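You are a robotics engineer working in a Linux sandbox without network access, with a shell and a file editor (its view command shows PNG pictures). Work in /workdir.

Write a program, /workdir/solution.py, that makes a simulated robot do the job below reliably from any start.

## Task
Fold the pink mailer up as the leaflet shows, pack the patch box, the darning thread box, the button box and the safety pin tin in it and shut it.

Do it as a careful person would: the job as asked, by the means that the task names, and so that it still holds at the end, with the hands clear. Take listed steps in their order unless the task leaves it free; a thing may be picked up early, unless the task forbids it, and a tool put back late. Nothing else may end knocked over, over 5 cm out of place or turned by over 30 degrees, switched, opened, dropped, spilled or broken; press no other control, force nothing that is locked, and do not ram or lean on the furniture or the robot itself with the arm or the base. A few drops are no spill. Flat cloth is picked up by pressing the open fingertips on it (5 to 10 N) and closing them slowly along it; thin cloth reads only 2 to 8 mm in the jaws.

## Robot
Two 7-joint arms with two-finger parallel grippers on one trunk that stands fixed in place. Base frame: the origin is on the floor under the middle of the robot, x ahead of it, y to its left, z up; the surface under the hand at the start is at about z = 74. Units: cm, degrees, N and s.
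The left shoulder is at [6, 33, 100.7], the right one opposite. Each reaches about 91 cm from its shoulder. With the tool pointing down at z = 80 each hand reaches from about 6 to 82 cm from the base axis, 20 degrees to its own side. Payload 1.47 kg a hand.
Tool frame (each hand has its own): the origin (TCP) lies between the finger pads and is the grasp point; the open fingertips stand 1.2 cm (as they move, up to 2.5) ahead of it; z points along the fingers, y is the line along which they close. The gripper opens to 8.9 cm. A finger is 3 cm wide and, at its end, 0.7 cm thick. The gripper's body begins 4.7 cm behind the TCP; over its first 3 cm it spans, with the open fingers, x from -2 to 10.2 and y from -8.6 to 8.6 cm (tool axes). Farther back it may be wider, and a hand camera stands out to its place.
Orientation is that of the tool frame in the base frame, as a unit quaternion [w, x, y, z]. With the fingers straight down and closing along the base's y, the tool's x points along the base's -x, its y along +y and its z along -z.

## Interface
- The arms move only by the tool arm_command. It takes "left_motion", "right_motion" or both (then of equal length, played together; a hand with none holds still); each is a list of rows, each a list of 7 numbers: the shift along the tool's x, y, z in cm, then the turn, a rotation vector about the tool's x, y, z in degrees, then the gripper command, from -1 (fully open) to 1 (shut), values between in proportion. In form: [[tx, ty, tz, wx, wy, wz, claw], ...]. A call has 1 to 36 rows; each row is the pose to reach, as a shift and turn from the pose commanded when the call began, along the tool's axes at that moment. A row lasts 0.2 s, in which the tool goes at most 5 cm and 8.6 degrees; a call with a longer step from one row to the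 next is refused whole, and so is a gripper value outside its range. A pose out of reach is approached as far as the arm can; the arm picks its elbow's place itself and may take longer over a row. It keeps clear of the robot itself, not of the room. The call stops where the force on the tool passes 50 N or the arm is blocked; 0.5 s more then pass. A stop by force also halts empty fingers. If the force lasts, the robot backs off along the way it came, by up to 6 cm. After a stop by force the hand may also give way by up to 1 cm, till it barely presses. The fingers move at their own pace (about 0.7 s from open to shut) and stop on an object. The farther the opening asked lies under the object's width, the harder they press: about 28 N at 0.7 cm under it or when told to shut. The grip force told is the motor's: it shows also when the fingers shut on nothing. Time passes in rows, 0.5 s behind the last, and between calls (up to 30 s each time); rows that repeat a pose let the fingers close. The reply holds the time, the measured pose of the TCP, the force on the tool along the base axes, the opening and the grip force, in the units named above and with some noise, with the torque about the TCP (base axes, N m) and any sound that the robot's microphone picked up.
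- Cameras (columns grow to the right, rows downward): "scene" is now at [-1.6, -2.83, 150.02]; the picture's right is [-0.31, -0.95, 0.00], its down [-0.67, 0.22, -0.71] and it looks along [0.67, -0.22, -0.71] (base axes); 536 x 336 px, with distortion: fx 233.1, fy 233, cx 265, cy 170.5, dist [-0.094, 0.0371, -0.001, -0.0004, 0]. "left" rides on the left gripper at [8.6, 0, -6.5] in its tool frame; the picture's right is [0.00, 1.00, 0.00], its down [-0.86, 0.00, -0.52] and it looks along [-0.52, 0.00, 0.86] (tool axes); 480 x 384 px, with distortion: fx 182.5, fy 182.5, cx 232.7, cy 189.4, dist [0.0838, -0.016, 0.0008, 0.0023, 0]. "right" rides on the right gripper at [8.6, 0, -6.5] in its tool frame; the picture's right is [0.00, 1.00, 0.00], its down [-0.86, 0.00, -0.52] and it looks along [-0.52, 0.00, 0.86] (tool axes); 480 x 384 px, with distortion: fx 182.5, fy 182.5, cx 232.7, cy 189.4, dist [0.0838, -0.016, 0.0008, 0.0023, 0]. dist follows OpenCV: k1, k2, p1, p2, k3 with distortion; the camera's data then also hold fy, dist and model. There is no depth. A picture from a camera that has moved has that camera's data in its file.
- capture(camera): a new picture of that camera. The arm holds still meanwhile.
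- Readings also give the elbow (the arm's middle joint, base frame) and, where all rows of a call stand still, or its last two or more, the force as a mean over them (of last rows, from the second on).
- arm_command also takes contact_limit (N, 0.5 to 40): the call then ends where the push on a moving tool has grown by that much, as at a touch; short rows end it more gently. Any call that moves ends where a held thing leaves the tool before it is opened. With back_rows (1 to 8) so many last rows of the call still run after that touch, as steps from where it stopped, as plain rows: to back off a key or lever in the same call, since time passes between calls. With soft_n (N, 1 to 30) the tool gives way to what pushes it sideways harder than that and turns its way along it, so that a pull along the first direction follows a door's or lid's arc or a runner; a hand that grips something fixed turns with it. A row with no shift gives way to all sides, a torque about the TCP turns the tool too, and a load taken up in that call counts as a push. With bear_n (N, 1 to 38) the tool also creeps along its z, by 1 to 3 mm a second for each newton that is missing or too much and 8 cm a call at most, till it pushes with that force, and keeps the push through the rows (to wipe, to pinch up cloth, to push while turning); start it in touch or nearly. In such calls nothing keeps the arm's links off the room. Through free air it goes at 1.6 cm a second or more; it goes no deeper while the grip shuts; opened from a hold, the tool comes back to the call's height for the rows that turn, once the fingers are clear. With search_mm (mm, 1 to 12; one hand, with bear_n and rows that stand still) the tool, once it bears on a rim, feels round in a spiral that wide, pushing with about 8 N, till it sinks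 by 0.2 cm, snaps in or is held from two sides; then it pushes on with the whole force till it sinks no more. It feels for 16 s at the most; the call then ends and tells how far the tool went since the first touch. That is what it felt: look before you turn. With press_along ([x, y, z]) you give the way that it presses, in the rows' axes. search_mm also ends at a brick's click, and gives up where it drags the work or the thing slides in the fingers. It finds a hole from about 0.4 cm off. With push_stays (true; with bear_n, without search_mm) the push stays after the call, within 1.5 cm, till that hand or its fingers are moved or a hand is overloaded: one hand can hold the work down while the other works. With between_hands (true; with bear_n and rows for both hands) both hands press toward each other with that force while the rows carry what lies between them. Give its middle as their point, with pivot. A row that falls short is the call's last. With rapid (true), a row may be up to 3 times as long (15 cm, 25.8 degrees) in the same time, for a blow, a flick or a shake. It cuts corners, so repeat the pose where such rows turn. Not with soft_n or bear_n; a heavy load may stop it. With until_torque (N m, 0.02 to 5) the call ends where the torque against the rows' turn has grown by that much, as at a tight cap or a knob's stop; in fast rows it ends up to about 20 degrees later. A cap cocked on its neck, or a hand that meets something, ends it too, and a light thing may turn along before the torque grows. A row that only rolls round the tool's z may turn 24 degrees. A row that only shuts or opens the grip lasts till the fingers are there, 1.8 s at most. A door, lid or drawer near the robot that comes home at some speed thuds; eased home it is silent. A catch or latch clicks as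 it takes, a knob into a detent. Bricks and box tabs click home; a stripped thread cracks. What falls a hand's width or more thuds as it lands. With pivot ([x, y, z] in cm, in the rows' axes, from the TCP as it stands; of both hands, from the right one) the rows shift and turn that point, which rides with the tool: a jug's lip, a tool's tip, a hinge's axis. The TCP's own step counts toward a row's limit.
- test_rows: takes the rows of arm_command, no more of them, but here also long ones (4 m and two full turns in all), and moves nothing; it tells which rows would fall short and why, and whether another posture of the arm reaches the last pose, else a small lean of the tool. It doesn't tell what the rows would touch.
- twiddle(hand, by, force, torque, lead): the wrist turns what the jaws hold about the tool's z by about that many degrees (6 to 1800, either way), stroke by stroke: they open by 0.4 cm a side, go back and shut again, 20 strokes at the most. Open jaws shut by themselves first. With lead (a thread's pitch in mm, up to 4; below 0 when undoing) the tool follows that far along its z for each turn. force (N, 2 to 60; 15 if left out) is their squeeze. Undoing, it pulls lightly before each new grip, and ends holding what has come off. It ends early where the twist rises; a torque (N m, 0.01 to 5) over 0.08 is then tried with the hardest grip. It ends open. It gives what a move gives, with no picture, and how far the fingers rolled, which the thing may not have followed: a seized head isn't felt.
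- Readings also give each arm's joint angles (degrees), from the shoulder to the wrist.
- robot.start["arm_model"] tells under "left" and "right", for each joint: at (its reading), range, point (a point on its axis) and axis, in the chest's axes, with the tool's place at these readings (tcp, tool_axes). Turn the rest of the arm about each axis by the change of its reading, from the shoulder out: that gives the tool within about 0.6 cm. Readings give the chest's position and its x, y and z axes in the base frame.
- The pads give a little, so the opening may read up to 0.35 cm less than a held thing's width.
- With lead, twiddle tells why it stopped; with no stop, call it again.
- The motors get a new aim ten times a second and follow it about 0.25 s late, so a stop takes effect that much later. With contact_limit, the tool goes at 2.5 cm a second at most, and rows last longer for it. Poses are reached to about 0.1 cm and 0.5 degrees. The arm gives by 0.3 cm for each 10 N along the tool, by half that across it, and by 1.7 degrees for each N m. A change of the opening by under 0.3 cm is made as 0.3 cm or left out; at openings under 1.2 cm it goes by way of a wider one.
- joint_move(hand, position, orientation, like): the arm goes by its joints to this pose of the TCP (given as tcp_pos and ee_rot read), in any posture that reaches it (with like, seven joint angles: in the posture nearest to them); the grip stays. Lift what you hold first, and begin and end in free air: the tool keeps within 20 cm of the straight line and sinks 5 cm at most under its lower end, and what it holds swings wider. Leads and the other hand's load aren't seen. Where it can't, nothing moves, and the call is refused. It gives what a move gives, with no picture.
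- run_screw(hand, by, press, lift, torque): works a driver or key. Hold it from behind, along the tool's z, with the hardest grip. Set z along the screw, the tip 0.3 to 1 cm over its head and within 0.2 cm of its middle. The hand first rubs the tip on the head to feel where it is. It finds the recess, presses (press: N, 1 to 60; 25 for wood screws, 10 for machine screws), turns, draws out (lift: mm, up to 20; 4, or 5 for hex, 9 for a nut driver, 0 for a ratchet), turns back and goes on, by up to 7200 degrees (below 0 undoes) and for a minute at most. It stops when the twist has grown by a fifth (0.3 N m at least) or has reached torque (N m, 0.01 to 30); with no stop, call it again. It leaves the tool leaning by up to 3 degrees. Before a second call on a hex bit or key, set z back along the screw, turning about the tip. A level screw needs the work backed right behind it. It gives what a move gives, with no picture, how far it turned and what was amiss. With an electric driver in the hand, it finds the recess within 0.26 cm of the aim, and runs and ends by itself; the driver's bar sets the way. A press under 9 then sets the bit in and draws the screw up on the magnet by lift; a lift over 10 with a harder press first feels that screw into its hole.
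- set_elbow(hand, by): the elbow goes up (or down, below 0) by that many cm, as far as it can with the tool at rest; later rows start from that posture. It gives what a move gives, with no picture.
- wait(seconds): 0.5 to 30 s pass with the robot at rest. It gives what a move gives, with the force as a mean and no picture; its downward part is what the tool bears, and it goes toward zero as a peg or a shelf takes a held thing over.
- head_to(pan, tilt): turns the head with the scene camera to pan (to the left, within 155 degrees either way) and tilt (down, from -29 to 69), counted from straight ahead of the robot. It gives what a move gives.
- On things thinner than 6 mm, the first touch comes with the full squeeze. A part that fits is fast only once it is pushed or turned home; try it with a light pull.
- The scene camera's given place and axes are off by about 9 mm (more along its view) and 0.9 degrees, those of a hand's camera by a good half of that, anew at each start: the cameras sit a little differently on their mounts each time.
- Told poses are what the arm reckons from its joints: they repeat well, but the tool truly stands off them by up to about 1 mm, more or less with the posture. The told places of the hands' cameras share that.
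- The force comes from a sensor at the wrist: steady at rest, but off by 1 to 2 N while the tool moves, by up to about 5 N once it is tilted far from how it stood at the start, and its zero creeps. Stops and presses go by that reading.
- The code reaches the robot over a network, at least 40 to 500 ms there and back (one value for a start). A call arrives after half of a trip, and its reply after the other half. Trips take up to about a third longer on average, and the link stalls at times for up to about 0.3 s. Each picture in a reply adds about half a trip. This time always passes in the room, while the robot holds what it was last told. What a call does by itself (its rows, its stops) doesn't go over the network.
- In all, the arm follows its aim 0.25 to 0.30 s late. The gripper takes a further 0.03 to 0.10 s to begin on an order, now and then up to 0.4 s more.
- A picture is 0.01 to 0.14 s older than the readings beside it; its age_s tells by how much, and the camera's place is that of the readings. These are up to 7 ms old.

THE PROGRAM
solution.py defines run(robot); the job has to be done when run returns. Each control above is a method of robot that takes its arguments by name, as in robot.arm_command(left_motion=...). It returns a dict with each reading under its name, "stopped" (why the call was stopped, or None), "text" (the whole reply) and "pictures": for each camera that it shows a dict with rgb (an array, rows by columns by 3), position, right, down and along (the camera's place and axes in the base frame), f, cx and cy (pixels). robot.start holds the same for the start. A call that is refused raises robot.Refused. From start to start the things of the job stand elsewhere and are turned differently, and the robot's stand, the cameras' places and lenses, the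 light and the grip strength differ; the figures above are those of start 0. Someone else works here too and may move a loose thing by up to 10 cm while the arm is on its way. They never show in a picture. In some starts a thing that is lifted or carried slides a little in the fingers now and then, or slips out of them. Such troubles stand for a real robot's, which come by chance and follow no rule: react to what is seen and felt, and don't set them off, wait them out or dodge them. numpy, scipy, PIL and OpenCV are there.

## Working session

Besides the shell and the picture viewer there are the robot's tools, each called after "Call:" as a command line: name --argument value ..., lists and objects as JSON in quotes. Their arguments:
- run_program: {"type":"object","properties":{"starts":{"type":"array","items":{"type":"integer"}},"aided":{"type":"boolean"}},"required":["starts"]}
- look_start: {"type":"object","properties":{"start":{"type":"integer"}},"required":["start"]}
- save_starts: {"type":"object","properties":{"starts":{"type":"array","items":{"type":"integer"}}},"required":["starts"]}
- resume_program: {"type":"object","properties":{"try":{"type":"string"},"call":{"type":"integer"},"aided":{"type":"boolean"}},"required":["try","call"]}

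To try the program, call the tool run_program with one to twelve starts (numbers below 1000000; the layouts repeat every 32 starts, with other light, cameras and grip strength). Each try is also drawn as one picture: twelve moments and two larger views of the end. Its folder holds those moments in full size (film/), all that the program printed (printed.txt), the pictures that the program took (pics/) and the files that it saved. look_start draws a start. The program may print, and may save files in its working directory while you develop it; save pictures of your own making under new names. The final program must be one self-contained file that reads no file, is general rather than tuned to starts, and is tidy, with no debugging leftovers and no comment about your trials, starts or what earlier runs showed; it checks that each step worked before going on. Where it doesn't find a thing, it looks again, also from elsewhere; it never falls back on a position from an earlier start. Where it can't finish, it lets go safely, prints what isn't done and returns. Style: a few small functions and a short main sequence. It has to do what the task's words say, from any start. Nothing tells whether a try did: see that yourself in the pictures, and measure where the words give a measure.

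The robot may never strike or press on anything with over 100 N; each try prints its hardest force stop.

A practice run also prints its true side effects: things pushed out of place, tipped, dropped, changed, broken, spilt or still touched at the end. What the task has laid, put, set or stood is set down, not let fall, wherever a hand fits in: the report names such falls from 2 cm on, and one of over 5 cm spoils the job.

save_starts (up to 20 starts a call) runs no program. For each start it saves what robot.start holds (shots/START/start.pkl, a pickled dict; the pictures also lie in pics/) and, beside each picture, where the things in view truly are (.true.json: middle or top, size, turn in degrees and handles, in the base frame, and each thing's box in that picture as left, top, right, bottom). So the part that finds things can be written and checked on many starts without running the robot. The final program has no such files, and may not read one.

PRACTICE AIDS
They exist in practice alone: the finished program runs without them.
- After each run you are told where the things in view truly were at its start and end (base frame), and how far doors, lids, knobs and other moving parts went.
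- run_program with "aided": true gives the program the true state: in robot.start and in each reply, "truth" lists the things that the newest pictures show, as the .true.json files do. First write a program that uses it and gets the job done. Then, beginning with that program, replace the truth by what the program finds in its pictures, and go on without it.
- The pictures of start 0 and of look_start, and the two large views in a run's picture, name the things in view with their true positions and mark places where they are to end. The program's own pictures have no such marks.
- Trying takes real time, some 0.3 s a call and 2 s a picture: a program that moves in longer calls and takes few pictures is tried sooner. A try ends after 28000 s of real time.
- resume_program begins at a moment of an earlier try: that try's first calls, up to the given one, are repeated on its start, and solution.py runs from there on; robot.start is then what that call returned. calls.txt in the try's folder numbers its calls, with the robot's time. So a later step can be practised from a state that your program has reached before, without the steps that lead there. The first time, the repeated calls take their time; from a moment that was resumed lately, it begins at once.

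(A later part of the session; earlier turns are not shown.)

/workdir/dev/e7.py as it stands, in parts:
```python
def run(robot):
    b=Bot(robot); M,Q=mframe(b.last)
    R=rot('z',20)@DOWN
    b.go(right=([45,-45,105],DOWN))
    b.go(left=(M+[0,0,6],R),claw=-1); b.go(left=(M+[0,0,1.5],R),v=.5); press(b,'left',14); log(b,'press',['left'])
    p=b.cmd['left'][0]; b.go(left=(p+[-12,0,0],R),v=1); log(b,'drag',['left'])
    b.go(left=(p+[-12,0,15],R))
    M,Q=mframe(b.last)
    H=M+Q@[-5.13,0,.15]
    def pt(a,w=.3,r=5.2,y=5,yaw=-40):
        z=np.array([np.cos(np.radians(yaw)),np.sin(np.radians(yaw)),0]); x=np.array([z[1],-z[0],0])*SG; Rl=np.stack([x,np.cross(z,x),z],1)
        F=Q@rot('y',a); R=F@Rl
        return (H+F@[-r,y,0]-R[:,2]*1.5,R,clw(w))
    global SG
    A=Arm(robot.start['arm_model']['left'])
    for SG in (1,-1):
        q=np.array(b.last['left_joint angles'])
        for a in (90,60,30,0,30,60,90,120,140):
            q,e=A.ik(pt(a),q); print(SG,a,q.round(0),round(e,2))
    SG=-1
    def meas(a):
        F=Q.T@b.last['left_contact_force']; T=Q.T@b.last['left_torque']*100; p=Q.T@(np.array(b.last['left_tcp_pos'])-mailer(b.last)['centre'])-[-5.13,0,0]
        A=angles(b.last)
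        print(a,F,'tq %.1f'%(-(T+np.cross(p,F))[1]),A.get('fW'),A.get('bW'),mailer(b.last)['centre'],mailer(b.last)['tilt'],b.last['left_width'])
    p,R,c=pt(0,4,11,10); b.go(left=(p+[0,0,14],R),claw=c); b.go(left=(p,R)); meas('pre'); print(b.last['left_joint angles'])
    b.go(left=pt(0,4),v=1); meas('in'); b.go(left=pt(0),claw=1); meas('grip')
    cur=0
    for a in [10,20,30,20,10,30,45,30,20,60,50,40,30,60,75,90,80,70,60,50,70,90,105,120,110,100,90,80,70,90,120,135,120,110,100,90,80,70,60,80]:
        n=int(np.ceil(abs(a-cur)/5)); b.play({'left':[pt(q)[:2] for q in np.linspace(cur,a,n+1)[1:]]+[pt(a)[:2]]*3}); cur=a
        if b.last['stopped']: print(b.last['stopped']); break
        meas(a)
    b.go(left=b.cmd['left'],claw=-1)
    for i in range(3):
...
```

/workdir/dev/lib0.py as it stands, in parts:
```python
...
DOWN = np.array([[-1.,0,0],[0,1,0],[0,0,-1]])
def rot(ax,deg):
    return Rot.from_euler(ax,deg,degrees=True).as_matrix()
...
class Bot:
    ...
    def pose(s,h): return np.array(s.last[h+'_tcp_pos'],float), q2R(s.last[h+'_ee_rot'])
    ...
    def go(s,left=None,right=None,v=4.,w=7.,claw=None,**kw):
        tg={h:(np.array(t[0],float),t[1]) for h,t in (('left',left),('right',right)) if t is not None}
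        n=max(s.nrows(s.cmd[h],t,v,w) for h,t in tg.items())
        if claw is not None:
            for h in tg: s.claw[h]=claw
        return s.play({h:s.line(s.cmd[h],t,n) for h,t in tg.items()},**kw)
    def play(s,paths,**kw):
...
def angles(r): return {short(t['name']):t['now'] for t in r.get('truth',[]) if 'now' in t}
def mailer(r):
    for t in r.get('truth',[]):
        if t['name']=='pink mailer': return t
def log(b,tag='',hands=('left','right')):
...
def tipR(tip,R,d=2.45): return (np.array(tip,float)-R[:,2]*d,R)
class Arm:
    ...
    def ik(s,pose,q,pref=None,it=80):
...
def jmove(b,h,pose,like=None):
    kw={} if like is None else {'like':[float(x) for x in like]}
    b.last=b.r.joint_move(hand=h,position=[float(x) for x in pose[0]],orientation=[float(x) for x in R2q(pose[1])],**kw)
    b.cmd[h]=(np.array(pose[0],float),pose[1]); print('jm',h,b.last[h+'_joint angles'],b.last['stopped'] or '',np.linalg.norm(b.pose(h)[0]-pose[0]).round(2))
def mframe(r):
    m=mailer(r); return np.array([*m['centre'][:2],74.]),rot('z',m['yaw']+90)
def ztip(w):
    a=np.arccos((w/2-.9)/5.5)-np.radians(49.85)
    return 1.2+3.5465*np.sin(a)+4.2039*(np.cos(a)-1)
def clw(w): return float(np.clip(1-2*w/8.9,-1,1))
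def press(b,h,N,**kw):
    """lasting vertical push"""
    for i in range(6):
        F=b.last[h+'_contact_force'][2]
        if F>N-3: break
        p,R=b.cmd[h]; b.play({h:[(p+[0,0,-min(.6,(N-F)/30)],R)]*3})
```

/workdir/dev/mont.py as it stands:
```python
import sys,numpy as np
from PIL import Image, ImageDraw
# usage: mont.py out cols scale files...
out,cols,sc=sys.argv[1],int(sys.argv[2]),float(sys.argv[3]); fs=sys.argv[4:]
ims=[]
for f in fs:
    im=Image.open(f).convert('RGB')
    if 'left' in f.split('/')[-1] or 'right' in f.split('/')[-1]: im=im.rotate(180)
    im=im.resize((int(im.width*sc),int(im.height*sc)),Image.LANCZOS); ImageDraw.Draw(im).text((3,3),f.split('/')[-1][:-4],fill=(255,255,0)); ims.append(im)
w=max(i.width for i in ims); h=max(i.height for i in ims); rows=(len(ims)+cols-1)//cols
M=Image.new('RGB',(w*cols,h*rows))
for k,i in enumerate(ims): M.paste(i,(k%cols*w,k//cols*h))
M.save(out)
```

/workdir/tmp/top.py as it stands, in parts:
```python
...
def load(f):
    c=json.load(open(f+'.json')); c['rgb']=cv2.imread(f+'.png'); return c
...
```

```bash
cd /workdir; python3 - <<'EOF'
s=open('dev/e7.py').read()
s=s.replace("p=b.cmd['left'][0]; b.go(left=(p+[-12,0,0],R),v=1); log(b,'drag',['left'])","p=b.cmd['left'][0]\n    for i in range(1,5): b.go(left=(p+[-3.2*i,0,0],R),v=.8,bear_n=12); log(b,'drag',['left']); p[2]=b.pose('left')[0][2]; b.cmd['left']=(b.pose('left')[0],R)")
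s=s.replace("b.go(left=(p+[-12,0,15],R))","b.go(left=(p+[-12,0,3],R));b.go(left=(p+[-12,0,15],R))")
s=s.replace("r=5.2,y=5,yaw=-40","r=5.6,y=8.5,yaw=-65").replace("for SG in (1,-1):","for SG in (-1,):").replace("pt(0,4,11,10)","pt(0,4,10,18)")
s=s.replace("b.go(left=(p+[0,0,14],R),claw=c); b.go(left=(p,R));","q,e=A.ik((p+[0,0,14],R),[40,40,0,130,-100,90,-50]); jmove(b,'left',(p+[0,0,14],R)); b.go(left=(p,R),claw=c);")
open('dev/e7.py','w').write(s)
EOF
cat > tmp/k.py <<'EOF'
exec(open('dev/lib0.py').read())
d=pickle.load(open('shots/0/start.pkl','rb')); A=Arm(d['arm_model']['left'])
H=np.array([39.5,-5,74.15]); Q=np.eye(3)
rng=np.random.default_rng(0)
for SG in (1,-1):
  for yaw in (-55,-65,-75):
    def pt(a,w=.3,r=5.6,y=8.5):
        z=np.array([np.cos(np.radians(yaw)),np.sin(np.radians(yaw)),0]); x=np.array([z[1],-z[0],0])*SG; Rl=np.stack([x,np.cross(z,x),z],1)
        F=Q@rot('y',a); R=F@Rl
        return (H+F@[-r,y,0]-R[:,2]*1.5,R)
    best=[]
    for t in range(12):
        q=np.array([rng.uniform(-60,60),rng.uniform(0,60),rng.uniform(-60,60),100,rng.uniform(-170,170),rng.uniform(-60,120),rng.uniform(-170,170)]); qs=[];E=0
        for a in range(0,141,20):
            q,e=A.ik(pt(a),q); qs.append(q); E+=e
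            if e>.1: break
        if E<.1: best.append((np.abs(np.diff(qs,axis=0)).sum(),qs))
    best.sort(key=lambda x:x[0]); print(SG,yaw,len(best))
    if best: print(np.round(best[0][1])[[0,3,7]])
EOF
python3 tmp/k.py
```

```text
1 -55 5
[[ -15.   96.   24.  142.  -60.  -93. -151.]
 [ -46.   59.   55.  165.  -25.  -40.  -99.]
 [ -48.   74.   64.  117.    0.   48.  -56.]]
1 -65 3
[[-71.  92.  46. 148.  97.  27.  46.]
 [-63.  80.  69. 139. 156.  -1.  71.]
 [-33.  95.  68.  81. 173. -57. 126.]]
1 -75 1
[[   1.   81.    8.  133.  -71.  -93. -125.]
 [  -7.   57.   11.  141.  -77.  -71.  -50.]
 [  -1.   70.    6.   96. -104.  -78.   66.]]
-1 -55 5
[[-15.  96.  24. 142. -60. -93.  29.]
 [-46.  59.  55. 165. -25. -40.  82.]
 [-48.  74.  64. 117.   0.  48. 124.]]
-1 -65 6
[[ 41.  51. -16. 156. 142. 118. -95.]
 [ 41.  15. -21. 156. 120.  68. -20.]
 [ 27.  42. -21. 117.  82.  91.  74.]]
-1 -75 9
[[  18.   48.   -6.  149.  116.  102. -102.]
 [  17.   23.   -5.  151.  110.   77.  -25.]
 [  12.   41.   -5.  122.   85.   85.   68.]]
```

```bash
cd /workdir; python3 - <<'EOF'
s=open('dev/e7.py').read()
s=s.replace("yaw=-65","yaw=-78").replace("pt(0,4,10,18)","pt(0,4,7.5,18)")
s=s.replace("jmove(b,'left',(p+[0,0,14],R))","jmove(b,'left',(p+[0,0,14],R),[18,30,-6,149,116,102,-102])")
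open('dev/e7.py','w').write(s)
EOF
cat dev/lib0.py dev/e7.py > solution.py
```

```text
(no output)
```

Call:
run_program --starts '[0]' --aided true

```text
start 0: the program ran to its end; ended at 97 s after 37 calls; force stops 1, the hardest at 58 N; side effects: none; picture: runs/023_start0/film.png
truly, at the start (base frame, cm): pink mailer middle [56.8, -5.0, 74.1], turned -90.0 degrees; patch box middle [69.4, 27.9, 74.8], turned 165.0 degrees; pink mailer inside top [57.2, -5.0, 74.3], turned -90.0 degrees; darning thread box middle [56.3, -39.1, 74.8], turned -70.0 degrees; button box middle [52.5, 28.9, 74.8], turned -16.0 degrees; safety pin tin middle [67.7, -34.7, 74.8], turned -20.0 degrees; pink mailer right inner wall middle [56.8, -26.5, 74.1], turned to 0.0 degrees (shut 90.0, open 0.0); pink mailer right wall top middle [56.8, -22.4, 74.1], turned to 0.0 degrees (shut 90.0, open 0.0); pink mailer right front ear middle [48.0, -16.3, 74.1], turned to -0.0 degrees (shut 90.0, open 0.0); pink mailer right outer wall middle [56.8, -18.2, 74.1], turned to -0.0 degrees (shut 90.0, open 0.0); pink mailer left front ear middle [47.9, 6.3, 74.1], turned to -0.0 degrees (shut 90.0, open 0.0); pink mailer right back ear middle [65.7, -16.3, 74.1], turned to 0.0 degrees (shut 90.0, open 0.0); pink mailer left inner wall middle [56.8, 16.5, 74.1], turned to 0.0 degrees (shut 90.0, open 0.0); pink mailer left wall top middle [56.8, 12.4, 74.1], turned to 0.0 degrees (shut 90.0, open 0.0); pink mailer front wall middle [47.8, -5.0, 74.1], turned to -0.0 degrees (shut 90.0, open 0.0); pink mailer left outer wall middle [56.8, 8.2, 74.1], turned to -0.0 degrees (shut 90.0, open 0.0)
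truly, at the end (base frame, cm): pink mailer middle [50.8, -6.0, 74.1], turned -88.0 degrees; patch box middle [69.4, 27.9, 74.8], turned 165.0 degrees; pink mailer inside top [51.2, -6.0, 74.3], turned -88.0 degrees; darning thread box middle [56.3, -39.1, 74.8], turned -70.0 degrees; button box middle [52.5, 28.9, 74.8], turned -16.0 degrees; safety pin tin middle [67.7, -34.7, 74.8], turned -20.0 degrees; pink mailer left front ear middle [42.5, 5.0, 76.7], turned to 0.4 degrees (shut 90.0, open 0.0); pink mailer front wall middle [42.9, -6.3, 76.7], turned to 42.7 degrees (shut 90.0, open 0.0); pink mailer left outer wall middle [50.3, 7.2, 74.2], turned to 0.0 degrees (shut 90.0, open 0.0); pink mailer left wall top middle [50.1, 11.4, 74.2], turned to 0.8 degrees (shut 90.0, open 0.0); pink mailer left inner wall middle [50.0, 15.5, 74.3], turned to 0.8 degrees (shut 90.0, open 0.0); pink mailer left back ear middle [59.2, 5.7, 74.2], turned to 0.3 degrees (shut 90.0, open 0.0); pink mailer back wall middle [59.8, -5.6, 74.1], turned to -0.0 degrees (shut 90.0, open 0.0); pink mailer right front ear middle [43.5, -17.6, 76.7], turned to 1.3 degrees (shut 90.0, open 0.0); pink mailer right outer wall middle [51.4, -19.2, 74.2], turned to 0.2 degrees (shut 90.0, open 0.0); pink mailer left lid wing middle [68.1, 5.8, 74.2], turned to 0.2 degrees (shut 90.0, open 0.0)
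truly, parts that move: pink mailer right inner wall turns from 90 (shut) to 0 (open) degrees: 0 at the start, 0 to 0 on the way, -0 at the end; pink mailer right wall top turns from 90 (shut) to 0 (open) degrees: 0 at the start, -0.1 to 0.3 on the way, 0.3 at the end; pink mailer right front ear turns from 90 (shut) to 0 (open) degrees: -0 at the start, -0 to 1.6 on the way, 1.3 at the end; pink mailer right outer wall turns from 90 (shut) to 0 (open) degrees: -0 at the start, -0.8 to 1.6 on the way, 0.2 at the end; pink mailer left front ear turns from 90 (shut) to 0 (open) degrees: -0 at the start, -0.1 to 2.3 on the way, 0.4 at the end; pink mailer right back ear turns from 90 (shut) to 0 (open) degrees: 0 at the start, 0 to 1.6 on the way, 1.6 at the end; pink mailer left inner wall turns from 90 (shut) to 0 (open) degrees: 0 at the start, -0.1 to 2.4 on the way, 0.8 at the end; pink mailer left wall top turns from 90 (shut) to 0 (open) degrees: 0 at the start, -0.4 to 1.9 on the way, 0.8 at the end
eft hand): the held thing left the tool; the commanded pose is now the measured one
-1 90 [  28.   60.  -19.  125.  -71.  -93. -173.] 2.83
-1 60 [  59.   83.  -43.  139.  -32.  -93. -173.] 31.66
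-1 30 [  99.  116.  -62.  135.   53.  -93. -129.] 25.36
-1 0 [ 104.  116.  -53.  129.   58.  -93. -169.] 20.14
-1 30 [  99.  116.  -62.  135.   53.  -93. -129.] 25.36
-1 60 [ 81. 116. -73. 134.  66. -93. -82.] 41.49
-1 90 [ 58. 116. -84. 124.  98. -93. -37.] 58.98
-1 120 [ 45. 116. -99. 115. 112. -93.  -1.] 63.5
-1 140 [  43.  116. -104.  110.  113.  -93.   16.] 63.06
jm left [16.4, 8.7, -26.4, 166.7, 93.8, 93.5, -84.2]  0.07
pre [-0.92 -1.38 16.2 ] tq 4.9 0.4 0.0 [45.5, -6.4, 74.2] 0 3.97
[14.3, 48.3, -19.0, 150.4, 100.8, 106.2, -106.4]
in [-3.9  11.27 19.9 ] tq -14.8 0.4 0.0 [46.2, -6.7, 74.2] 0 3.97
grip [-3.61 10.96 20.  ] tq -18.0 -2.1 -0.5 [46.2, -6.7, 74.5] 2 0.32
10 [-3.84  8.97 22.2 ] tq 31.7 4.6 1.3 [46.4, -6.7, 74.5] 2 0.32
20 [-1.97  7.54 23.9 ] tq 55.2 11.4 3.1 [46.7, -6.7, 74.5] 3 0.35
30 [-1.59  6.23 29.7 ] tq 68.0 19.2 4.6 [46.9, -6.7, 74.6] 5 0.35
20 [-1.5   6.03 24.4 ] tq 49.4 12.6 2.4 [46.7, -6.7, 74.5] 3 0.35
10 [-3.74  8.97 22.7 ] tq 29.5 5.9 0.6 [46.3, -6.8, 74.5] 2 0.32
30 [-0.48  7.01 28.  ] tq 57.6 19.5 4.2 [46.8, -6.8, 74.6] 4 0.35
45 [ 2.27  3.76 31.3 ] tq 57.6 33.9 4.6 [47.3, -6.8, 74.6] 5 0.35
30 [-1.31  4.92 29.2 ] tq 49.2 22.6 2.1 [46.8, -6.8, 74.5] 2 0.32
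20 [-2.08  6.74 24.2 ] tq 45.5 15.8 0.2 [46.5, -6.8, 74.4] 2 0.32
60 [ 8.14  2.06 33.2 ] tq 54.1 49.9 3.1 [47.5, -6.8, 74.6] 4 0.32
50 [ 4.48  4.42 33.7 ] tq 40.2 40.6 3.1 [47.3, -6.8, 74.5] 3 0.32
40 [ 1.96  3.37 31.6 ] tq 44.5 32.1 2.4 [47.0, -6.8, 74.5] 3 0.32
30 [-1.2   5.62 28.7 ] tq 45.1 24.7 0.6 [46.7, -6.9, 74.5] 2 0.32
60 [ 8.05  2.66 32.9 ] tq 48.0 50.4 3.1 [47.5, -6.8, 74.5] 4 0.32
75 [12.54  2.38 33.7 ] tq 39.4 66.8 0.7 [47.7, -6.8, 74.6] 2 0.32
SHORT left 2.5 [18.1, 22.1, -4.5, 138.9, 97.9, 70.1, 14.8] []
90 [16.21  0.62 32.6 ] tq 36.6 84.4 -1.0 [47.7, -6.7, 74.7] 1 0.32
TEXT stopped in row 2 (left hand): the force on the tool passed its limit at 58 N (the readings are from after the stop); the commanded pose is now the measured one
stopped in row 2 (left hand): the force on the tool passed its limit at 58 N (the readings are from after the stop); the commanded pose is now the measured one
rel      LWt=1 LiW=1 RfE=1 fW=43 M[50.8, -6.0, 74.1] -88.0 0
rel      LWt=1 LiW=1 RfE=1 fW=43 M[50.8, -6.0, 74.1] -88.0 0
rel      LWt=1 LiW=1 RfE=1 fW=43 M[50.8, -6.0, 74.1] -88.0 0
```

```bash
cd /workdir; head -8 runs/023_start0/printed.txt; tail -8 runs/023_start0/calls.txt | cut -c1-150; python3 dev/mont.py tmp/m.png 2 1 runs/023_start0/film/0[3479]*
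```

```text
press    L[56.88 -5.18 75.5 ] F[-3.9  2.1 11.6]  M[56.9, -5.0, 74.1] -90.0 0
drag     L[54.18 -5.16 75.37] F[ 4.1  1.1 10.1]  M[54.7, -5.3, 74.1] -90.0 0
drag     L[50.49 -4.98 75.19] F[ 4.9  0.8 10.2]  M[51.4, -5.7, 74.1] -90.0 0
drag     L[47.18 -5.03 75.05] F[ 4.9  0.8 11. ]  M[48.4, -6.1, 74.1] -90.0 0
drag     L[44.04 -4.98 74.98] F[ 4.5 -1.2  5.5]  M[45.6, -6.4, 74.1] -89.0 0
TEXT stopped in row 1 (left hand): the held thing left the tool; the commanded pose is now the measured one
-1 90 [  28.   60.  -19.  125.  -71.  -93. -173.] 2.83
-1 60 [  59.   83.  -43.  139.  -32.  -93. -173.] 31.66
30 58.1 s arm_command
31 60.1 s arm_command
32 62.0 s arm_command
33 63.1 s arm_command
34 64.7 s arm_command
35 75.4 s wait
36 86.1 s wait
37 96.8 s wait
```

View /workdir/tmp/m.png

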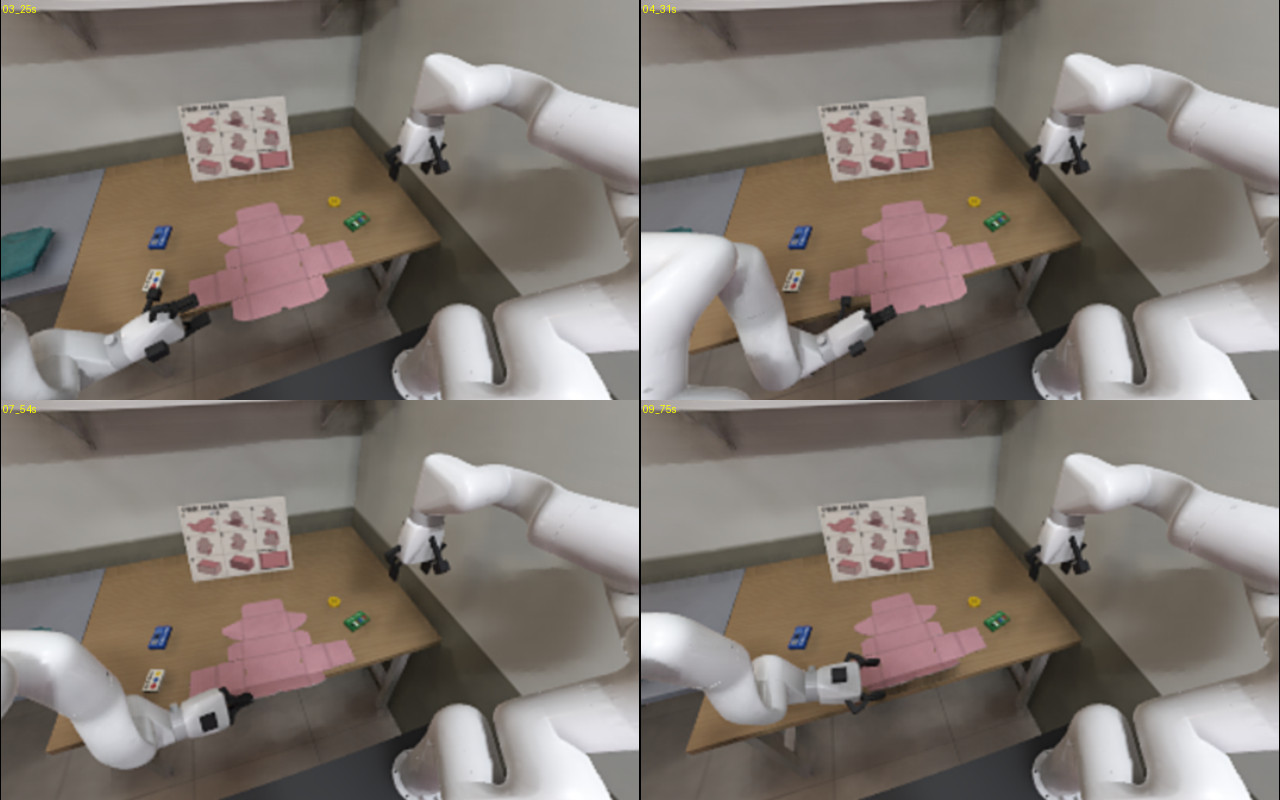

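```bash
cd /workdir; cat > dev/e8.py <<'EOF'
def run(robot):
    b=Bot(robot); M,Q=mframe(b.last)
    p,R=b.pose('left'); b.go(left=(p+[0,10,0],R)); b.go(left=(p+[0,10,16],R))
    M,Q=mframe(b.last); H=M+Q@[-5.13,0,.15]
    def pt(a,w=.3,r=4.7,y=4,yaw=-25):
        z=np.array([np.cos(np.radians(yaw)),np.sin(np.radians(yaw)),0]); x=np.array([z[1],-z[0],0])*1; Rl=np.stack([x,np.cross(z,x),z],1)
        F=Q@rot('y',a); R=F@Rl
        return (H+F@[-r,y,0]-R[:,2]*2.4,R,clw(w))
    def meas(a):
        F=Q.T@b.last['left_contact_force']; T=Q.T@b.last['left_torque']*100; p=Q.T@(np.array(b.last['left_tcp_pos'])-mailer(b.last)['centre'])-[-5.13,0,0]
        A=angles(b.last)
        print(a,F,'tq %.1f'%(-(T+np.cross(p,F))[1]),A.get('fW'),A.get('bW'),mailer(b.last)['centre'],mailer(b.last)['tilt'],b.last['left_width'])
    cur=angles(b.last)['fW']
    p,R,c=pt(cur,4,12); jmove(b,'left',(p+[0,0,6],R),[30,16,2,132,76,35,-60]); b.go(left=(p,R),claw=c); meas('pre')
    b.go(left=pt(cur,4),v=1); meas('in'); b.go(left=pt(cur),claw=1); meas('grip')
    for a in [50,60,70,80,90,100,90,80,70,60,50,70,90,110,120,110,100,90,80,70,90,120,130,140,130,120,110,100,90,80,70,60,50,40,60,80]:
        n=int(np.ceil(abs(a-cur)/5)); b.play({'left':[pt(q)[:2] for q in np.linspace(cur,a,n+1)[1:]]+[pt(a)[:2]]*3}); cur=a
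        if b.last['stopped']: print(b.last['stopped']); break
        meas(a)
    b.go(left=b.cmd['left'],claw=-1)
    for i in range(1):
        b.last=robot.wait(seconds=10); log(b,'rel',[])
EOF
cat dev/lib0.py dev/e8.py > solution.py
```

```text
(no output)
```

Call:
resume_program --try "023_start0" --call 37 --aided true

```text
start 0: the program ran to its end; ended at 190 s after 44 calls; force stops 1, the hardest at 58 N; side effects: none; picture: runs/024_start0/film.png
truly, at the start (base frame, cm): pink mailer middle [56.8, -5.0, 74.1], turned -90.0 degrees; patch box middle [69.4, 27.9, 74.8], turned 165.0 degrees; pink mailer inside top [57.2, -5.0, 74.3], turned -90.0 degrees; darning thread box middle [56.3, -39.1, 74.8], turned -70.0 degrees; button box middle [52.5, 28.9, 74.8], turned -16.0 degrees; safety pin tin middle [67.7, -34.7, 74.8], turned -20.0 degrees; pink mailer right inner wall middle [56.8, -26.5, 74.1], turned to 0.0 degrees (shut 90.0, open 0.0); pink mailer right wall top middle [56.8, -22.4, 74.1], turned to 0.0 degrees (shut 90.0, open 0.0); pink mailer right front ear middle [48.0, -16.3, 74.1], turned to -0.0 degrees (shut 90.0, open 0.0); pink mailer right outer wall middle [56.8, -18.2, 74.1], turned to -0.0 degrees (shut 90.0, open 0.0); pink mailer left front ear middle [47.9, 6.3, 74.1], turned to -0.0 degrees (shut 90.0, open 0.0); pink mailer right back ear middle [65.7, -16.3, 74.1], turned to 0.0 degrees (shut 90.0, open 0.0); pink mailer left inner wall middle [56.8, 16.5, 74.1], turned to 0.0 degrees (shut 90.0, open 0.0); pink mailer left wall top middle [56.8, 12.4, 74.1], turned to 0.0 degrees (shut 90.0, open 0.0); pink mailer front wall middle [47.8, -5.0, 74.1], turned to -0.0 degrees (shut 90.0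, open 0.0); pink mailer left outer wall middle [56.8, 8.2, 74.1], turned to -0.0 degrees (shut 90.0, open 0.0)
truly, at the end (base frame, cm): pink mailer middle [51.0, -6.2, 74.2], turned -88.0 degrees; patch box middle [69.4, 27.9, 74.8], turned 165.0 degrees; pink mailer inside top [51.4, -6.2, 74.3], turned -88.0 degrees; darning thread box middle [56.3, -39.1, 74.8], turned -70.0 degrees; button box middle [52.5, 28.9, 74.8], turned -16.0 degrees; safety pin tin middle [67.7, -34.7, 74.8], turned -20.0 degrees; pink mailer front wall middle [45.0, -6.4, 77.9], turned to 76.7 degrees (shut 90.0, open 0.0); pink mailer left front ear middle [44.6, 4.9, 77.7], turned to -1.2 degrees (shut 90.0, open 0.0); pink mailer left outer wall middle [50.6, 7.0, 74.2], turned to 0.1 degrees (shut 90.0, open 0.0); pink mailer left wall top middle [50.5, 11.2, 74.2], turned to 0.7 degrees (shut 90.0, open 0.0); pink mailer right front ear middle [45.4, -17.7, 77.7], turned to -1.2 degrees (shut 90.0, open 0.0); pink mailer back wall middle [60.1, -5.9, 74.2], turned to -0.0 degrees (shut 90.0, open 0.0); pink mailer left back ear middle [59.5, 5.4, 74.2], turned to 0.3 degrees (shut 90.0, open 0.0); pink mailer left inner wall middle [50.3, 15.3, 74.3], turned to 0.8 degrees (shut 90.0, open 0.0); pink mailer right outer wall middle [51.5, -19.4, 74.2], turned to 0.0 degrees (shut 90.0, open 0.0); pink mailer right back ear middle [60.3, -17.2, 74.2], turned to 1.1 degrees (shut 90.0, open 0.0)
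truly, parts that move: pink mailer right inner wall turns from 90 (shut) to 0 (open) degrees: 0 at the start, 0 to 0.5 on the way, 0.5 at the end; pink mailer right wall top turns from 90 (shut) to 0 (open) degrees: 0 at the start, -0.1 to 0.6 on the way, 0.5 at the end; pink mailer right front ear turns from 90 (shut) to 0 (open) degrees: -0 at the start, -5.8 to 1.6 on the way, -1.2 at the end; pink mailer right outer wall turns from 90 (shut) to 0 (open) degrees: -0 at the start, -0.8 to 1.6 on the way, 0 at the end; pink mailer left front ear turns from 90 (shut) to 0 (open) degrees: -0 at the start, -5.8 to 2.3 on the way, -1.2 at the end; pink mailer right back ear turns from 90 (shut) to 0 (open) degrees: 0 at the start, 0 to 1.6 on the way, 1.1 at the end; pink mailer left inner wall turns from 90 (shut) to 0 (open) degrees: 0 at the start, -0.1 to 2.4 on the way, 0.8 at the end; pink mailer left wall top turns from 90 (shut) to 0 (open) degrees: 0 at the start, -0.4 to 1.9 on the way, 0.7 at the end
0.3 42.5 -0.1 [50.8, -6.0, 74.2] 0 0.29
50 [-0.  -0.1  0.1] tq 4.3 49.6 0.1 [50.8, -6.0, 74.2] 0 0.29
60 [-0.4   0.01  0.1 ] tq 15.7 59.3 0.3 [50.9, -6.1, 74.2] 0 0.29
70 [-0.2   0.11  0.5 ] tq 14.9 69.0 0.5 [50.9, -6.1, 74.2] 0 0.29
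80 [-0.1 -0.1  0.7] tq 13.4 79.5 0.0 [50.8, -6.1, 74.2] 0 0.32
90 [ 0.46 -1.02  2.1 ] tq 14.8 89.3 0.0 [50.8, -6.1, 74.1] 0 0.32
100 [-0.45  1.52  4.  ] tq 13.1 99.6 -0.0 [50.8, -6.1, 74.1] 0 0.29
90 [0.2  0.09 2.5 ] tq 3.3 89.7 0.0 [50.8, -6.2, 74.1] 0 0.32
80 [-1.53  2.15  6.2 ] tq 10.8 79.5 0.0 [50.8, -6.2, 74.1] 0 0.32
70 [-0.9   0.03  3.6 ] tq 5.4 69.7 -0.0 [50.9, -6.1, 74.2] 0 0.29
60 [-0.21 -0.39  2.7 ] tq 6.1 59.6 0.0 [50.9, -6.1, 74.1] 0 0.32
50 [-0.81 -0.17  4.2 ] tq -1.1 49.7 0.0 [50.9, -6.1, 74.2] 0 0.32
70 [-1.73 -0.94  4.6 ] tq 9.6 69.6 -0.0 [50.9, -6.2, 74.2] 0 0.29
90 [-1.34  1.65  6.7 ] tq 19.9 89.7 -0.0 [50.8, -6.2, 74.1] 0 0.29
110 [0.95 1.37 4.9 ] tq 7.2 109.8 -0.0 [50.7, -6.2, 74.1] 0 0.29
120 [-0.43  1.92  4.7 ] tq 15.5 120.2 -0.0 [50.7, -6.1, 74.1] 0 0.29
110 [0.51 0.28 5.2 ] tq 4.8 109.7 -0.0 [50.8, -6.2, 74.2] 0 0.29
100 [ 1.55 -1.36  3.5 ] tq 4.8 99.8 -0.0 [50.8, -6.2, 74.1] 0 0.29
90 [-0.73 -0.88  6.2 ] tq 9.1 89.7 -0.0 [50.9, -6.2, 74.2] 0 0.29
80 [ 0.66 -1.02  6.  ] tq 1.4 79.6 -0.0 [50.9, -6.2, 74.2] 0 0.32
70 [-0.94 -1.07  5.  ] tq 6.4 69.7 -0.0 [50.9, -6.2, 74.1] 0 0.29
90 [-0.85  1.43  7.7 ] tq 1.5 89.9 -0.0 [50.9, -6.2, 74.2] 0 0.29
120 [-0.11  2.51  7.5 ] tq 11.6 120.5 -0.0 [50.6, -6.1, 74.1] 0 0.32
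130 [0.65 1.38 5.6 ] tq 7.5 130.2 -0.0 [50.6, -6.1, 74.1] 0 0.29
140 [-0.07  1.    6.4 ] tq 34.2 139.5 0.0 [50.6, -6.1, 74.1] 0 0.29
130 [ 0.58 -0.52  5.1 ] tq 2.5 130.5 -0.0 [50.6, -6.2, 74.1] 0 0.32
120 [ 0.08 -0.6   5.5 ] tq 1.6 120.6 -0.0 [50.6, -6.2, 74.1] 0 0.32
110 [ 1.13 -2.14  5.8 ] tq -3.8 110.4 -0.0 [50.7, -6.3, 74.2] 0 0.32
100 [-0.01 -0.2   5.2 ] tq 1.6 100.2 -0.0 [50.7, -6.2, 74.1] 0 0.29
90 [-0.36  1.11  6.6 ] tq -0.5 89.9 -0.0 [50.9, -6.3, 74.2] 0 0.29
80 [-0.01 -0.4   5.4 ] tq 0.6 79.6 -0.0 [51.0, -6.3, 74.2] 0 0.29
70 [-1.02 -0.46  5.6 ] tq -1.2 69.9 -0.0 [51.0, -6.2, 74.2] 0 0.29
60 [-1.1   0.04  5.2 ] tq -3.8 59.6 -0.0 [51.1, -6.1, 74.2] 0 0.32
50 [-0.81 -0.37  5.  ] tq -6.3 49.4 -0.1 [51.2, -6.0, 74.2] 0 0.32
40 [-0.79  0.43  4.6 ] tq -8.6 39.8 -0.4 [51.3, -6.0, 74.2] 0 0.29
60 [0.31 0.39 5.1 ] tq 0.7 59.2 -0.3 [51.3, -6.1, 74.2] 0 0.32
80 [ 0.35 -1.41  9.6 ] tq -0.9 79.2 -0.0 [51.1, -6.3, 74.2] 0 0.32
rel      LWt=1 LfE=-1 LiW=1 RbE=1 RfE=-1 fW=77 M[51.0, -6.2, 74.2] -88.0 0
```

```bash
cd /workdir; python3 - <<'EOF'
s=open('dev/e8.py').read()
s=s[:s.index("    for a in [50,60")]
s+='''    def mv(a,w=0):
        nonlocal cur
        n=int(np.ceil(abs(a-cur)/6))+1; b.play({'left':[pt(q)[:2] for q in np.linspace(cur,a,n+1)[1:]]+[pt(a)[:2]]}); cur=a
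    rest=cur
    for a,t in [(60,0),(75,0),(85,0),(90,0),(100,0),(100,0),(100,0),(100,10),(100,30),(110,0),(120,0),(120,0),(120,20),(130,0),(140,0),(140,0),(140,20),(145,0),(60,0),(50,0),(40,0),(30,0),(140,0)]:
        mv(a)
        if t: b.last=robot.wait(seconds=t)
        A=angles(b.last)
        mv(rest+3); b.go(left=b.cmd['left'],claw=clw(4)); b.last=robot.wait(seconds=1); rest=angles(b.last)['fW']
        print(a,t,'at',A['fW'],A.get('LfE'),'rest',rest,mailer(b.last)['centre'],mailer(b.last)['tilt'])
        M,Q=mframe(b.last); H=M+Q@[-5.13,0,.15]
        mv(rest); b.go(left=b.cmd['left'],claw=1)
    b.go(left=b.cmd['left'],claw=-1)
'''
open('dev/e9.py','w').write(s)
EOF
cat dev/lib0.py dev/e9.py > solution.py
```

```text
(no output)
```

Call:
resume_program --try "023_start0" --call 37 --aided true

```text
start 0: the program crashed; ended at 463 s after 144 calls; force stops 0; side effects: kit mailer front is still touched; picture: runs/025_start0/film.png
truly, at the start (base frame, cm): pink mailer middle [56.8, -5.0, 74.1], turned -90.0 degrees; patch box middle [69.4, 27.9, 74.8], turned 165.0 degrees; pink mailer inside top [57.2, -5.0, 74.3], turned -90.0 degrees; darning thread box middle [56.3, -39.1, 74.8], turned -70.0 degrees; button box middle [52.5, 28.9, 74.8], turned -16.0 degrees; safety pin tin middle [67.7, -34.7, 74.8], turned -20.0 degrees; pink mailer right inner wall middle [56.8, -26.5, 74.1], turned to 0.0 degrees (shut 90.0, open 0.0); pink mailer right wall top middle [56.8, -22.4, 74.1], turned to 0.0 degrees (shut 90.0, open 0.0); pink mailer right front ear middle [48.0, -16.3, 74.1], turned to -0.0 degrees (shut 90.0, open 0.0); pink mailer right outer wall middle [56.8, -18.2, 74.1], turned to -0.0 degrees (shut 90.0,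 open 0.0); pink mailer left front ear middle [47.9, 6.3, 74.1], turned to -0.0 degrees (shut 90.0, open 0.0); pink mailer right back ear middle [65.7, -16.3, 74.1], turned to 0.0 degrees (shut 90.0, open 0.0); pink mailer left inner wall middle [56.8, 16.5, 74.1], turned to 0.0 degrees (shut 90.0, open 0.0); pink mailer left wall top middle [56.8, 12.4, 74.1], turned to 0.0 degrees (shut 90.0, open 0.0); pink mailer front wall middle [47.8, -5.0, 74.1], turned to -0.0 degrees (shut 90.0, open 0.0); pink mailer left outer wall middle [56.8, 8.2, 74.1], turned to -0.0 degrees (shut 90.0, open 0.0)
truly, at the end (base frame, cm): pink mailer middle [52.8, -6.4, 74.2], turned -88.0 degrees; pink mailer inside top [53.2, -6.3, 74.3], turned -88.0 degrees; darning thread box middle [56.3, -39.1, 74.8], turned -70.0 degrees; safety pin tin middle [67.7, -34.7, 74.8], turned -20.0 degrees; pink mailer front wall middle [49.1, -6.5, 77.7], turned to 112.6 degrees (shut 90.0, open 0.0); pink mailer left front ear middle [48.6, 4.8, 77.6], turned to -1.1 degrees (shut 90.0, open 0.0); pink mailer left outer wall middle [52.3, 6.8, 74.2], turned to 0.1 degrees (shut 90.0, open 0.0); pink mailer back wall middle [61.8, -6.0, 74.2], turned to -0.0 degrees (shut 90.0, open 0.0); pink mailer left wall top middle [52.2, 11.0, 74.2], turned to 0.5 degrees (shut 90.0, open 0.0); pink mailer left back ear middle [61.2, 5.2, 74.2], turned to 0.8 degrees (shut 90.0, open 0.0); pink mailer right front ear middle [49.4, -17.8, 77.6], turned to -1.1 degrees (shut 90.0, open 0.0); pink mailer left inner wall middle [52.0, 15.1, 74.3], turned to 0.6 degrees (shut 90.0, open 0.0); pink mailer right outer wall middle [53.3, -19.5, 74.2], turned to 0.3 degrees (shut 90.0, open 0.0); pink mailer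 right back ear middle [62.0, -17.3, 74.2], turned to 0.9 degrees (shut 90.0, open 0.0); pink mailer lid middle [70.6, -5.7, 74.2], turned to 0.0 degrees (shut 90.0, open 0.0); pink mailer left lid wing middle [70.1, 5.3, 74.2], turned to 0.8 degrees (shut 90.0, open 0.0)
truly, parts that move: pink mailer right inner wall turns from 90 (shut) to 0 (open) degrees: 0 at the start, 0 to 0.5 on the way, 0.3 at the end; pink mailer right wall top turns from 90 (shut) to 0 (open) degrees: 0 at the start, 0 to 0.6 on the way, 0.4 at the end; pink mailer right front ear turns from 90 (shut) to 0 (open) degrees: -0 at the start, -7.5 to 1.3 on the way, -1.1 at the end; pink mailer right outer wall turns from 90 (shut) to 0 (open) degrees: -0 at the start, -0.1 to 0.3 on the way, 0.3 at the end; pink mailer left front ear turns from 90 (shut) to 0 (open) degrees: -0 at the start, -7.5 to 0.4 on the way, -1.1 at the end; pink mailer right back ear turns from 90 (shut) to 0 (open) degrees: 0 at the start, 0 to 1.2 on the way, 0.9 at the end; pink mailer left inner wall turns from 90 (shut) to 0 (open) degrees: 0 at the start, 0 to 0.6 on the way, 0.6 at the end; pink mailer left wall top turns from 90 (shut) to 0 (open) degrees: 0 at the start, 0 to 0.5 on the way, 0.5 at the end
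 42.7 -0.0 [50.8, -6.0, 74.1] 0 3.97
in [-0.1  0.   0.4] tq -4.5 42.7 -0.0 [50.8, -6.0, 74.1] 0 3.97
grip [0.  0.  0.3] tq 1.4 42.5 -0.1 [50.8, -6.0, 74.2] 0 0.29
60 0 at 59.1 0.4 rest 42.7 [50.7, -6.1, 74.2] 0
75 0 at 74.4 0.4 rest 42.8 [50.7, -6.3, 74.2] 0
85 0 at 84.3 0.4 rest 44.5 [50.9, -6.3, 74.1] 0
90 0 at 89.2 0.3 rest 46.9 [51.1, -6.3, 74.2] 0
100 0 at 99.7 0.3 rest 49.7 [51.3, -6.3, 74.2] 0
100 0 at 99.5 0.3 rest 52.6 [51.5, -6.3, 74.2] 0
100 0 at 99.4 0.3 rest 54.7 [51.6, -6.3, 74.2] 0
100 10 at 99.5 0.3 rest 57.3 [51.7, -6.4, 74.2] 0
100 30 at 99.5 0.3 rest 57.7 [51.9, -6.4, 74.2] 0
110 0 at 109.6 0.3 rest 60.1 [52.0, -6.4, 74.2] 0
120 0 at 120.0 0.3 rest 63.0 [52.1, -6.5, 74.2] 0
120 0 at 120.0 0.3 rest 65.9 [52.2, -6.5, 74.2] 0
120 20 at 119.8 0.3 rest 68.7 [52.3, -6.5, 74.2] 0
130 0 at 129.8 0.3 rest 71.7 [52.3, -6.4, 74.2] 0
140 0 at 139.0 -4.0 rest 74.5 [52.3, -6.4, 74.2] 0
140 0 at 138.9 -4.1 rest 77.5 [52.3, -6.3, 74.1] 0
140 20 at 139.3 -6.3 rest 80.6 [52.3, -6.3, 74.2] 0
145 0 at 141.7 -7.5 rest 83.4 [52.3, -6.3, 74.2] 0
60 0 at 59.9 -1.1 rest 83.5 [52.4, -6.3, 74.2] 0
50 0 at 50.0 -1.1 rest 83.5 [52.5, -6.3, 74.1] 0
40 0 at 42.1 -1.1 rest 82.2 [52.6, -6.3, 74.1] 0
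30 0 at 40.3 -1.1 rest 80.0 [52.7, -6.3, 74.2] 0
SHORT left 3.2 [30.5, 79.2, -31.6, 30.2, -117.4, -89.4, 107.6] ['left hand out of reach, approached as far as the arm can: row 7 (row 7: the arm is stretched; short by 0.6 cm and 5.0 degrees)']
Traceback (most recent call last):
  File "solution.py", line 127, in run
    mv(rest+3); b.go(left=b.cmd['left'],claw=clw(4)); b.last=robot.wait(seconds=1); rest=angles(b.last)['fW']
    ~~^^^^^^^^
  File "solution.py", line 121, in mv
    n=int(np.ceil(abs(a-cur)/6))+1; b.play({'left':[pt(q)[:2] for q in np.linspace(cur,a,n+1)[1:]]+[pt(a)[:2]]}); cur=a
                                    ~~~~~~^^^^^^^^^^^^^^^^^^^^^^^^^^^^^^^^^^^^^^^^^^^^^^^^^^^^^^^^^^^^^^^^^^^^^^
  File "solution.py", line 34, in play
    s.last=s.r.arm_command(**a,**kw)
           ~~~~~~~~~~~~~~~^^^^^^^^^^
Refused: row 1 steps farther than a row can; nothing moved
```

```bash
cd /workdir; python3 - <<'EOF'
s=open('dev/e9.py').read()
s=s.replace("[(60,0),(75,0),(85,0),(90,0),(100,0),(100,0),(100,0),(100,10),(100,30),(110,0),(120,0),(120,0),(120,20),(130,0),(140,0),(140,0),(140,20),(145,0),(60,0),(50,0),(40,0),(30,0),(140,0)]","[(60,0),(75,0),(85,0),(90,0),(100,0),(100,0),(100,10),(110,0),(120,0),(120,0),(120,20),(130,0),(135,0),(135,20),(140,0),(60,0),(130,0)]")
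s=s.replace("mv(rest+3); b.go(left=b.cmd['left'],claw=clw(4));","mv(a-25 if a>rest else a+15); b.go(left=b.cmd['left'],claw=clw(6));")
open('dev/e9.py','w').write(s)
EOF
cat dev/lib0.py dev/e9.py > solution.py
```

```text
(no output)
```

Call:
resume_program --try "023_start0" --call 37 --aided true

```text
start 0: the program ran to its end; ended at 368 s after 112 calls; force stops 0; side effects: none; picture: runs/026_start0/film.png
truly, at the start (base frame, cm): pink mailer middle [56.8, -5.0, 74.1], turned -90.0 degrees; patch box middle [69.4, 27.9, 74.8], turned 165.0 degrees; pink mailer inside top [57.2, -5.0, 74.3], turned -90.0 degrees; darning thread box middle [56.3, -39.1, 74.8], turned -70.0 degrees; button box middle [52.5, 28.9, 74.8], turned -16.0 degrees; safety pin tin middle [67.7, -34.7, 74.8], turned -20.0 degrees; pink mailer right inner wall middle [56.8, -26.5, 74.1], turned to 0.0 degrees (shut 90.0, open 0.0); pink mailer right wall top middle [56.8, -22.4, 74.1], turned to 0.0 degrees (shut 90.0, open 0.0); pink mailer right front ear middle [48.0, -16.3, 74.1], turned to -0.0 degrees (shut 90.0, open 0.0); pink mailer right outer wall middle [56.8, -18.2, 74.1], turned to -0.0 degrees (shut 90.0, open 0.0); pink mailer left front ear middle [47.9, 6.3, 74.1], turned to -0.0 degrees (shut 90.0, open 0.0); pink mailer right back ear middle [65.7, -16.3, 74.1], turned to 0.0 degrees (shut 90.0, open 0.0); pink mailer left inner wall middle [56.8, 16.5, 74.1], turned to 0.0 degrees (shut 90.0, open 0.0); pink mailer left wall top middle [56.8, 12.4, 74.1], turned to 0.0 degrees (shut 90.0, open 0.0); pink mailer front wall middle [47.8, -5.0, 74.1], turned to -0.0 degrees (shut 90.0, open 0.0); pink mailer left outer wall middle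 [56.8, 8.2, 74.1], turned to -0.0 degrees (shut 90.0, open 0.0)
truly, at the end (base frame, cm): pink mailer middle [57.6, -6.3, 74.2], turned -99.0 degrees; patch box middle [69.4, 27.9, 74.8], turned 165.0 degrees; pink mailer inside top [58.0, -6.4, 74.3], turned -99.0 degrees; darning thread box middle [56.3, -39.1, 74.8], turned -70.0 degrees; button box middle [52.5, 28.9, 74.8], turned -16.0 degrees; safety pin tin middle [67.7, -34.7, 74.8], turned -20.0 degrees; pink mailer front wall middle [50.8, -5.3, 77.6], turned to 63.2 degrees (shut 90.0, open 0.0); pink mailer left front ear middle [52.6, 5.9, 77.5], turned to 0.3 degrees (shut 90.0, open 0.0); pink mailer left outer wall middle [59.6, 6.7, 74.2], turned to 0.0 degrees (shut 90.0, open 0.0); pink mailer left wall top middle [60.3, 10.9, 74.2], turned to 0.5 degrees (shut 90.0, open 0.0); pink mailer right front ear middle [49.1, -16.4, 77.5], turned to 0.4 degrees (shut 90.0, open 0.0); pink mailer back wall middle [66.5, -7.7, 74.2], turned to -0.0 degrees (shut 90.0, open 0.0); pink mailer left back ear middle [68.1, 3.5, 74.2], turned to 0.3 degrees (shut 90.0, open 0.0); pink mailer left inner wall middle [60.9, 14.9, 74.2], turned to 0.6 degrees (shut 90.0, open 0.0); pink mailer right outer wall middle [55.5, -19.4, 74.2], turned to 0.2 degrees (shut 90.0, open 0.0); pink mailer right back ear middle [64.6, -18.8, 74.2], turned to 1.0 degrees (shut 90.0, open 0.0)
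truly, parts that move: pink mailer right inner wall turns from 90 (shut) to 0 (open) degrees: 0 at the start, 0 to 0.5 on the way, 0.4 at the end; pink mailer right wall top turns from 90 (shut) to 0 (open) degrees: 0 at the start, 0 to 0.6 on the way, 0.4 at the end; pink mailer right front ear turns from 90 (shut) to 0 (open) degrees: -0 at the start, -0 to 1.3 on the way, 0.4 at the end; pink mailer right outer wall turns from 90 (shut) to 0 (open) degrees: -0 at the start, -0 to 0.2 on the way, 0.2 at the end; pink mailer left front ear turns from 90 (shut) to 0 (open) degrees: -0 at the start, -0 to 0.4 on the way, 0.3 at the end; pink mailer right back ear turns from 90 (shut) to 0 (open) degrees: 0 at the start, 0 to 1.2 on the way, 1 at the end; pink mailer left inner wall turns from 90 (shut) to 0 (open) degrees: 0 at the start, 0 to 0.6 on the way, 0.6 at the end; pink mailer left wall top turns from 90 (shut) to 0 (open) degrees: 0 at the start, 0 to 0.5 on the way, 0.5 at the end
jm left [92.2, 5.1, -18.7, 157.5, 55.7, -39.3, -86.1]  0.09
pre [-0.12 -0.5   0.3 ] tq -4.8 42.7 -0.0 [50.8, -6.0, 74.1] 0 3.97
in [-0.1  0.   0.4] tq -4.5 42.7 -0.0 [50.8, -6.0, 74.1] 0 3.97
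grip [0.  0.  0.3] tq 1.4 42.5 -0.1 [50.8, -6.0, 74.2] 0 0.29
60 0 at 59.1 0.4 rest 35.3 [50.7, -6.1, 74.2] 0
75 0 at 74.3 0.4 rest 42.8 [50.7, -6.2, 74.1] 0
85 0 at 84.3 0.4 rest 44.5 [51.3, -6.2, 74.2] 0
90 0 at 89.3 0.3 rest 47.0 [52.1, -6.2, 74.2] 0
100 0 at 99.3 0.3 rest 51.2 [53.3, -6.2, 74.2] 0
100 0 at 99.7 0.3 rest 53.4 [54.0, -6.1, 74.2] 0
100 10 at 99.6 0.3 rest 57.6 [54.3, -6.2, 74.2] 0
110 0 at 109.5 0.3 rest 60.1 [55.1, -6.3, 74.2] 0
120 0 at 119.8 0.3 rest 65.6 [55.9, -6.4, 74.2] 0
120 0 at 119.8 0.3 rest 66.5 [56.6, -6.4, 74.1] 0
120 20 at 119.9 0.3 rest 70.5 [56.8, -6.4, 74.2] 0
130 0 at 129.8 0.3 rest 75.7 [57.5, -6.6, 74.1] 0
135 0 at 130.4 0.3 rest 77.2 [58.1, -6.5, 74.2] 0
135 20 at 128.7 0.3 rest 78.2 [58.2, -6.4, 74.2] 0
140 0 at 127.7 0.3 rest 77.7 [58.3, -6.4, 74.1] 0
60 0 at 48.3 0.3 rest 63.0 [58.1, -6.5, 74.2] 0
130 0 at 118.4 0.3 rest 75.5 [57.7, -6.4, 74.2] 0
```

```bash
cd /workdir; cat > dev/e10.py <<'EOF'
def run(robot):
    b=Bot(robot); M,Q=mframe(b.last)
    Rh=Q@rot('x',25)@DOWN
    def hold():
        b.go(right=tipR(M+Q@[3,0,6],Rh),claw=1); b.go(right=tipR(M+Q@[3,0,1],Rh)); b.go(right=tipR(M+Q@[3,0,.3],Rh),v=.2); press(b,'right',30)
    def at(y,z,lean,yaw,roll,w):
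        R=Q@rot('x',-lean)@rot('z',-yaw)@DOWN@rot('y',roll)
        return (M+Q@[1.5,25.3+y,z]-R@[1.5,w/2,ztip(w)],R,clw(w))
    def st():
        A=angles(b.last); F=Q.T@b.last['left_contact_force']
        h=[t for t in b.last['truth'] if t['name'].endswith('left inner wall')][0]['handles'][0][2]-74.15
        return 'h%.1f F%.1f,%.1f'%(h,F[1],F[2])
    b.go(left=at(2,8,3,0,0,8.9)); hold()
    def trial(lean=3,yaw=3,pre=.6,lift=1.3,roll=15,w=8.9,dz=0,nl=2,nr=2,step=True):
        nonlocal M,Q
        M,Q=mframe(b.last); out=[]
        b.go(left=at(1.2,1,lean,yaw,0,w),claw=clw(w)); b.go(left=at(1.2,dz,lean,yaw,0,w),v=.4); out.append(st())
        b.go(left=at(-pre,dz,lean,yaw,0,w),v=.4); out.append(st())
        G=[[at(-pre-.08*t*t,lift*t,lean,yaw,0,w) for t in np.arange(1,nl+1)/nl],
           [at(-pre-.1,lift,lean,yaw,roll*t,w) for t in np.arange(1,nr+1)/nr],
           [at(-pre-.1-.2*t,lift,lean+(35-lean)*t,yaw*(1-t),roll,w) for t in np.arange(1,6)/5],
           [at(-pre-.3-t,lift,35,0,roll,w) for t in (.5,1)]]
        for P in (G if step else [sum(G,[])]):
            b.play({'left':P}); out.append(st())
        print(dict(lean=lean,yaw=yaw,pre=pre,lift=lift,roll=roll,dz=dz,nl=nl,nr=nr).values(),' | '.join(out),mailer(b.last)['centre'][:2],flush=True)
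        b.go(left=at(2.5,lift+.3,35,0,roll,w),v=1); b.go(left=at(2.5,1.5,lean,yaw,0,w))
    for step in (True,False):
        for yaw in (0,3,10):
            for pre in (.4,.8):
                trial(yaw=yaw,pre=pre,step=step)
    log(b,'end')
EOF
cat dev/lib0.py dev/e10.py > solution.py
```

```text
(no output)
```

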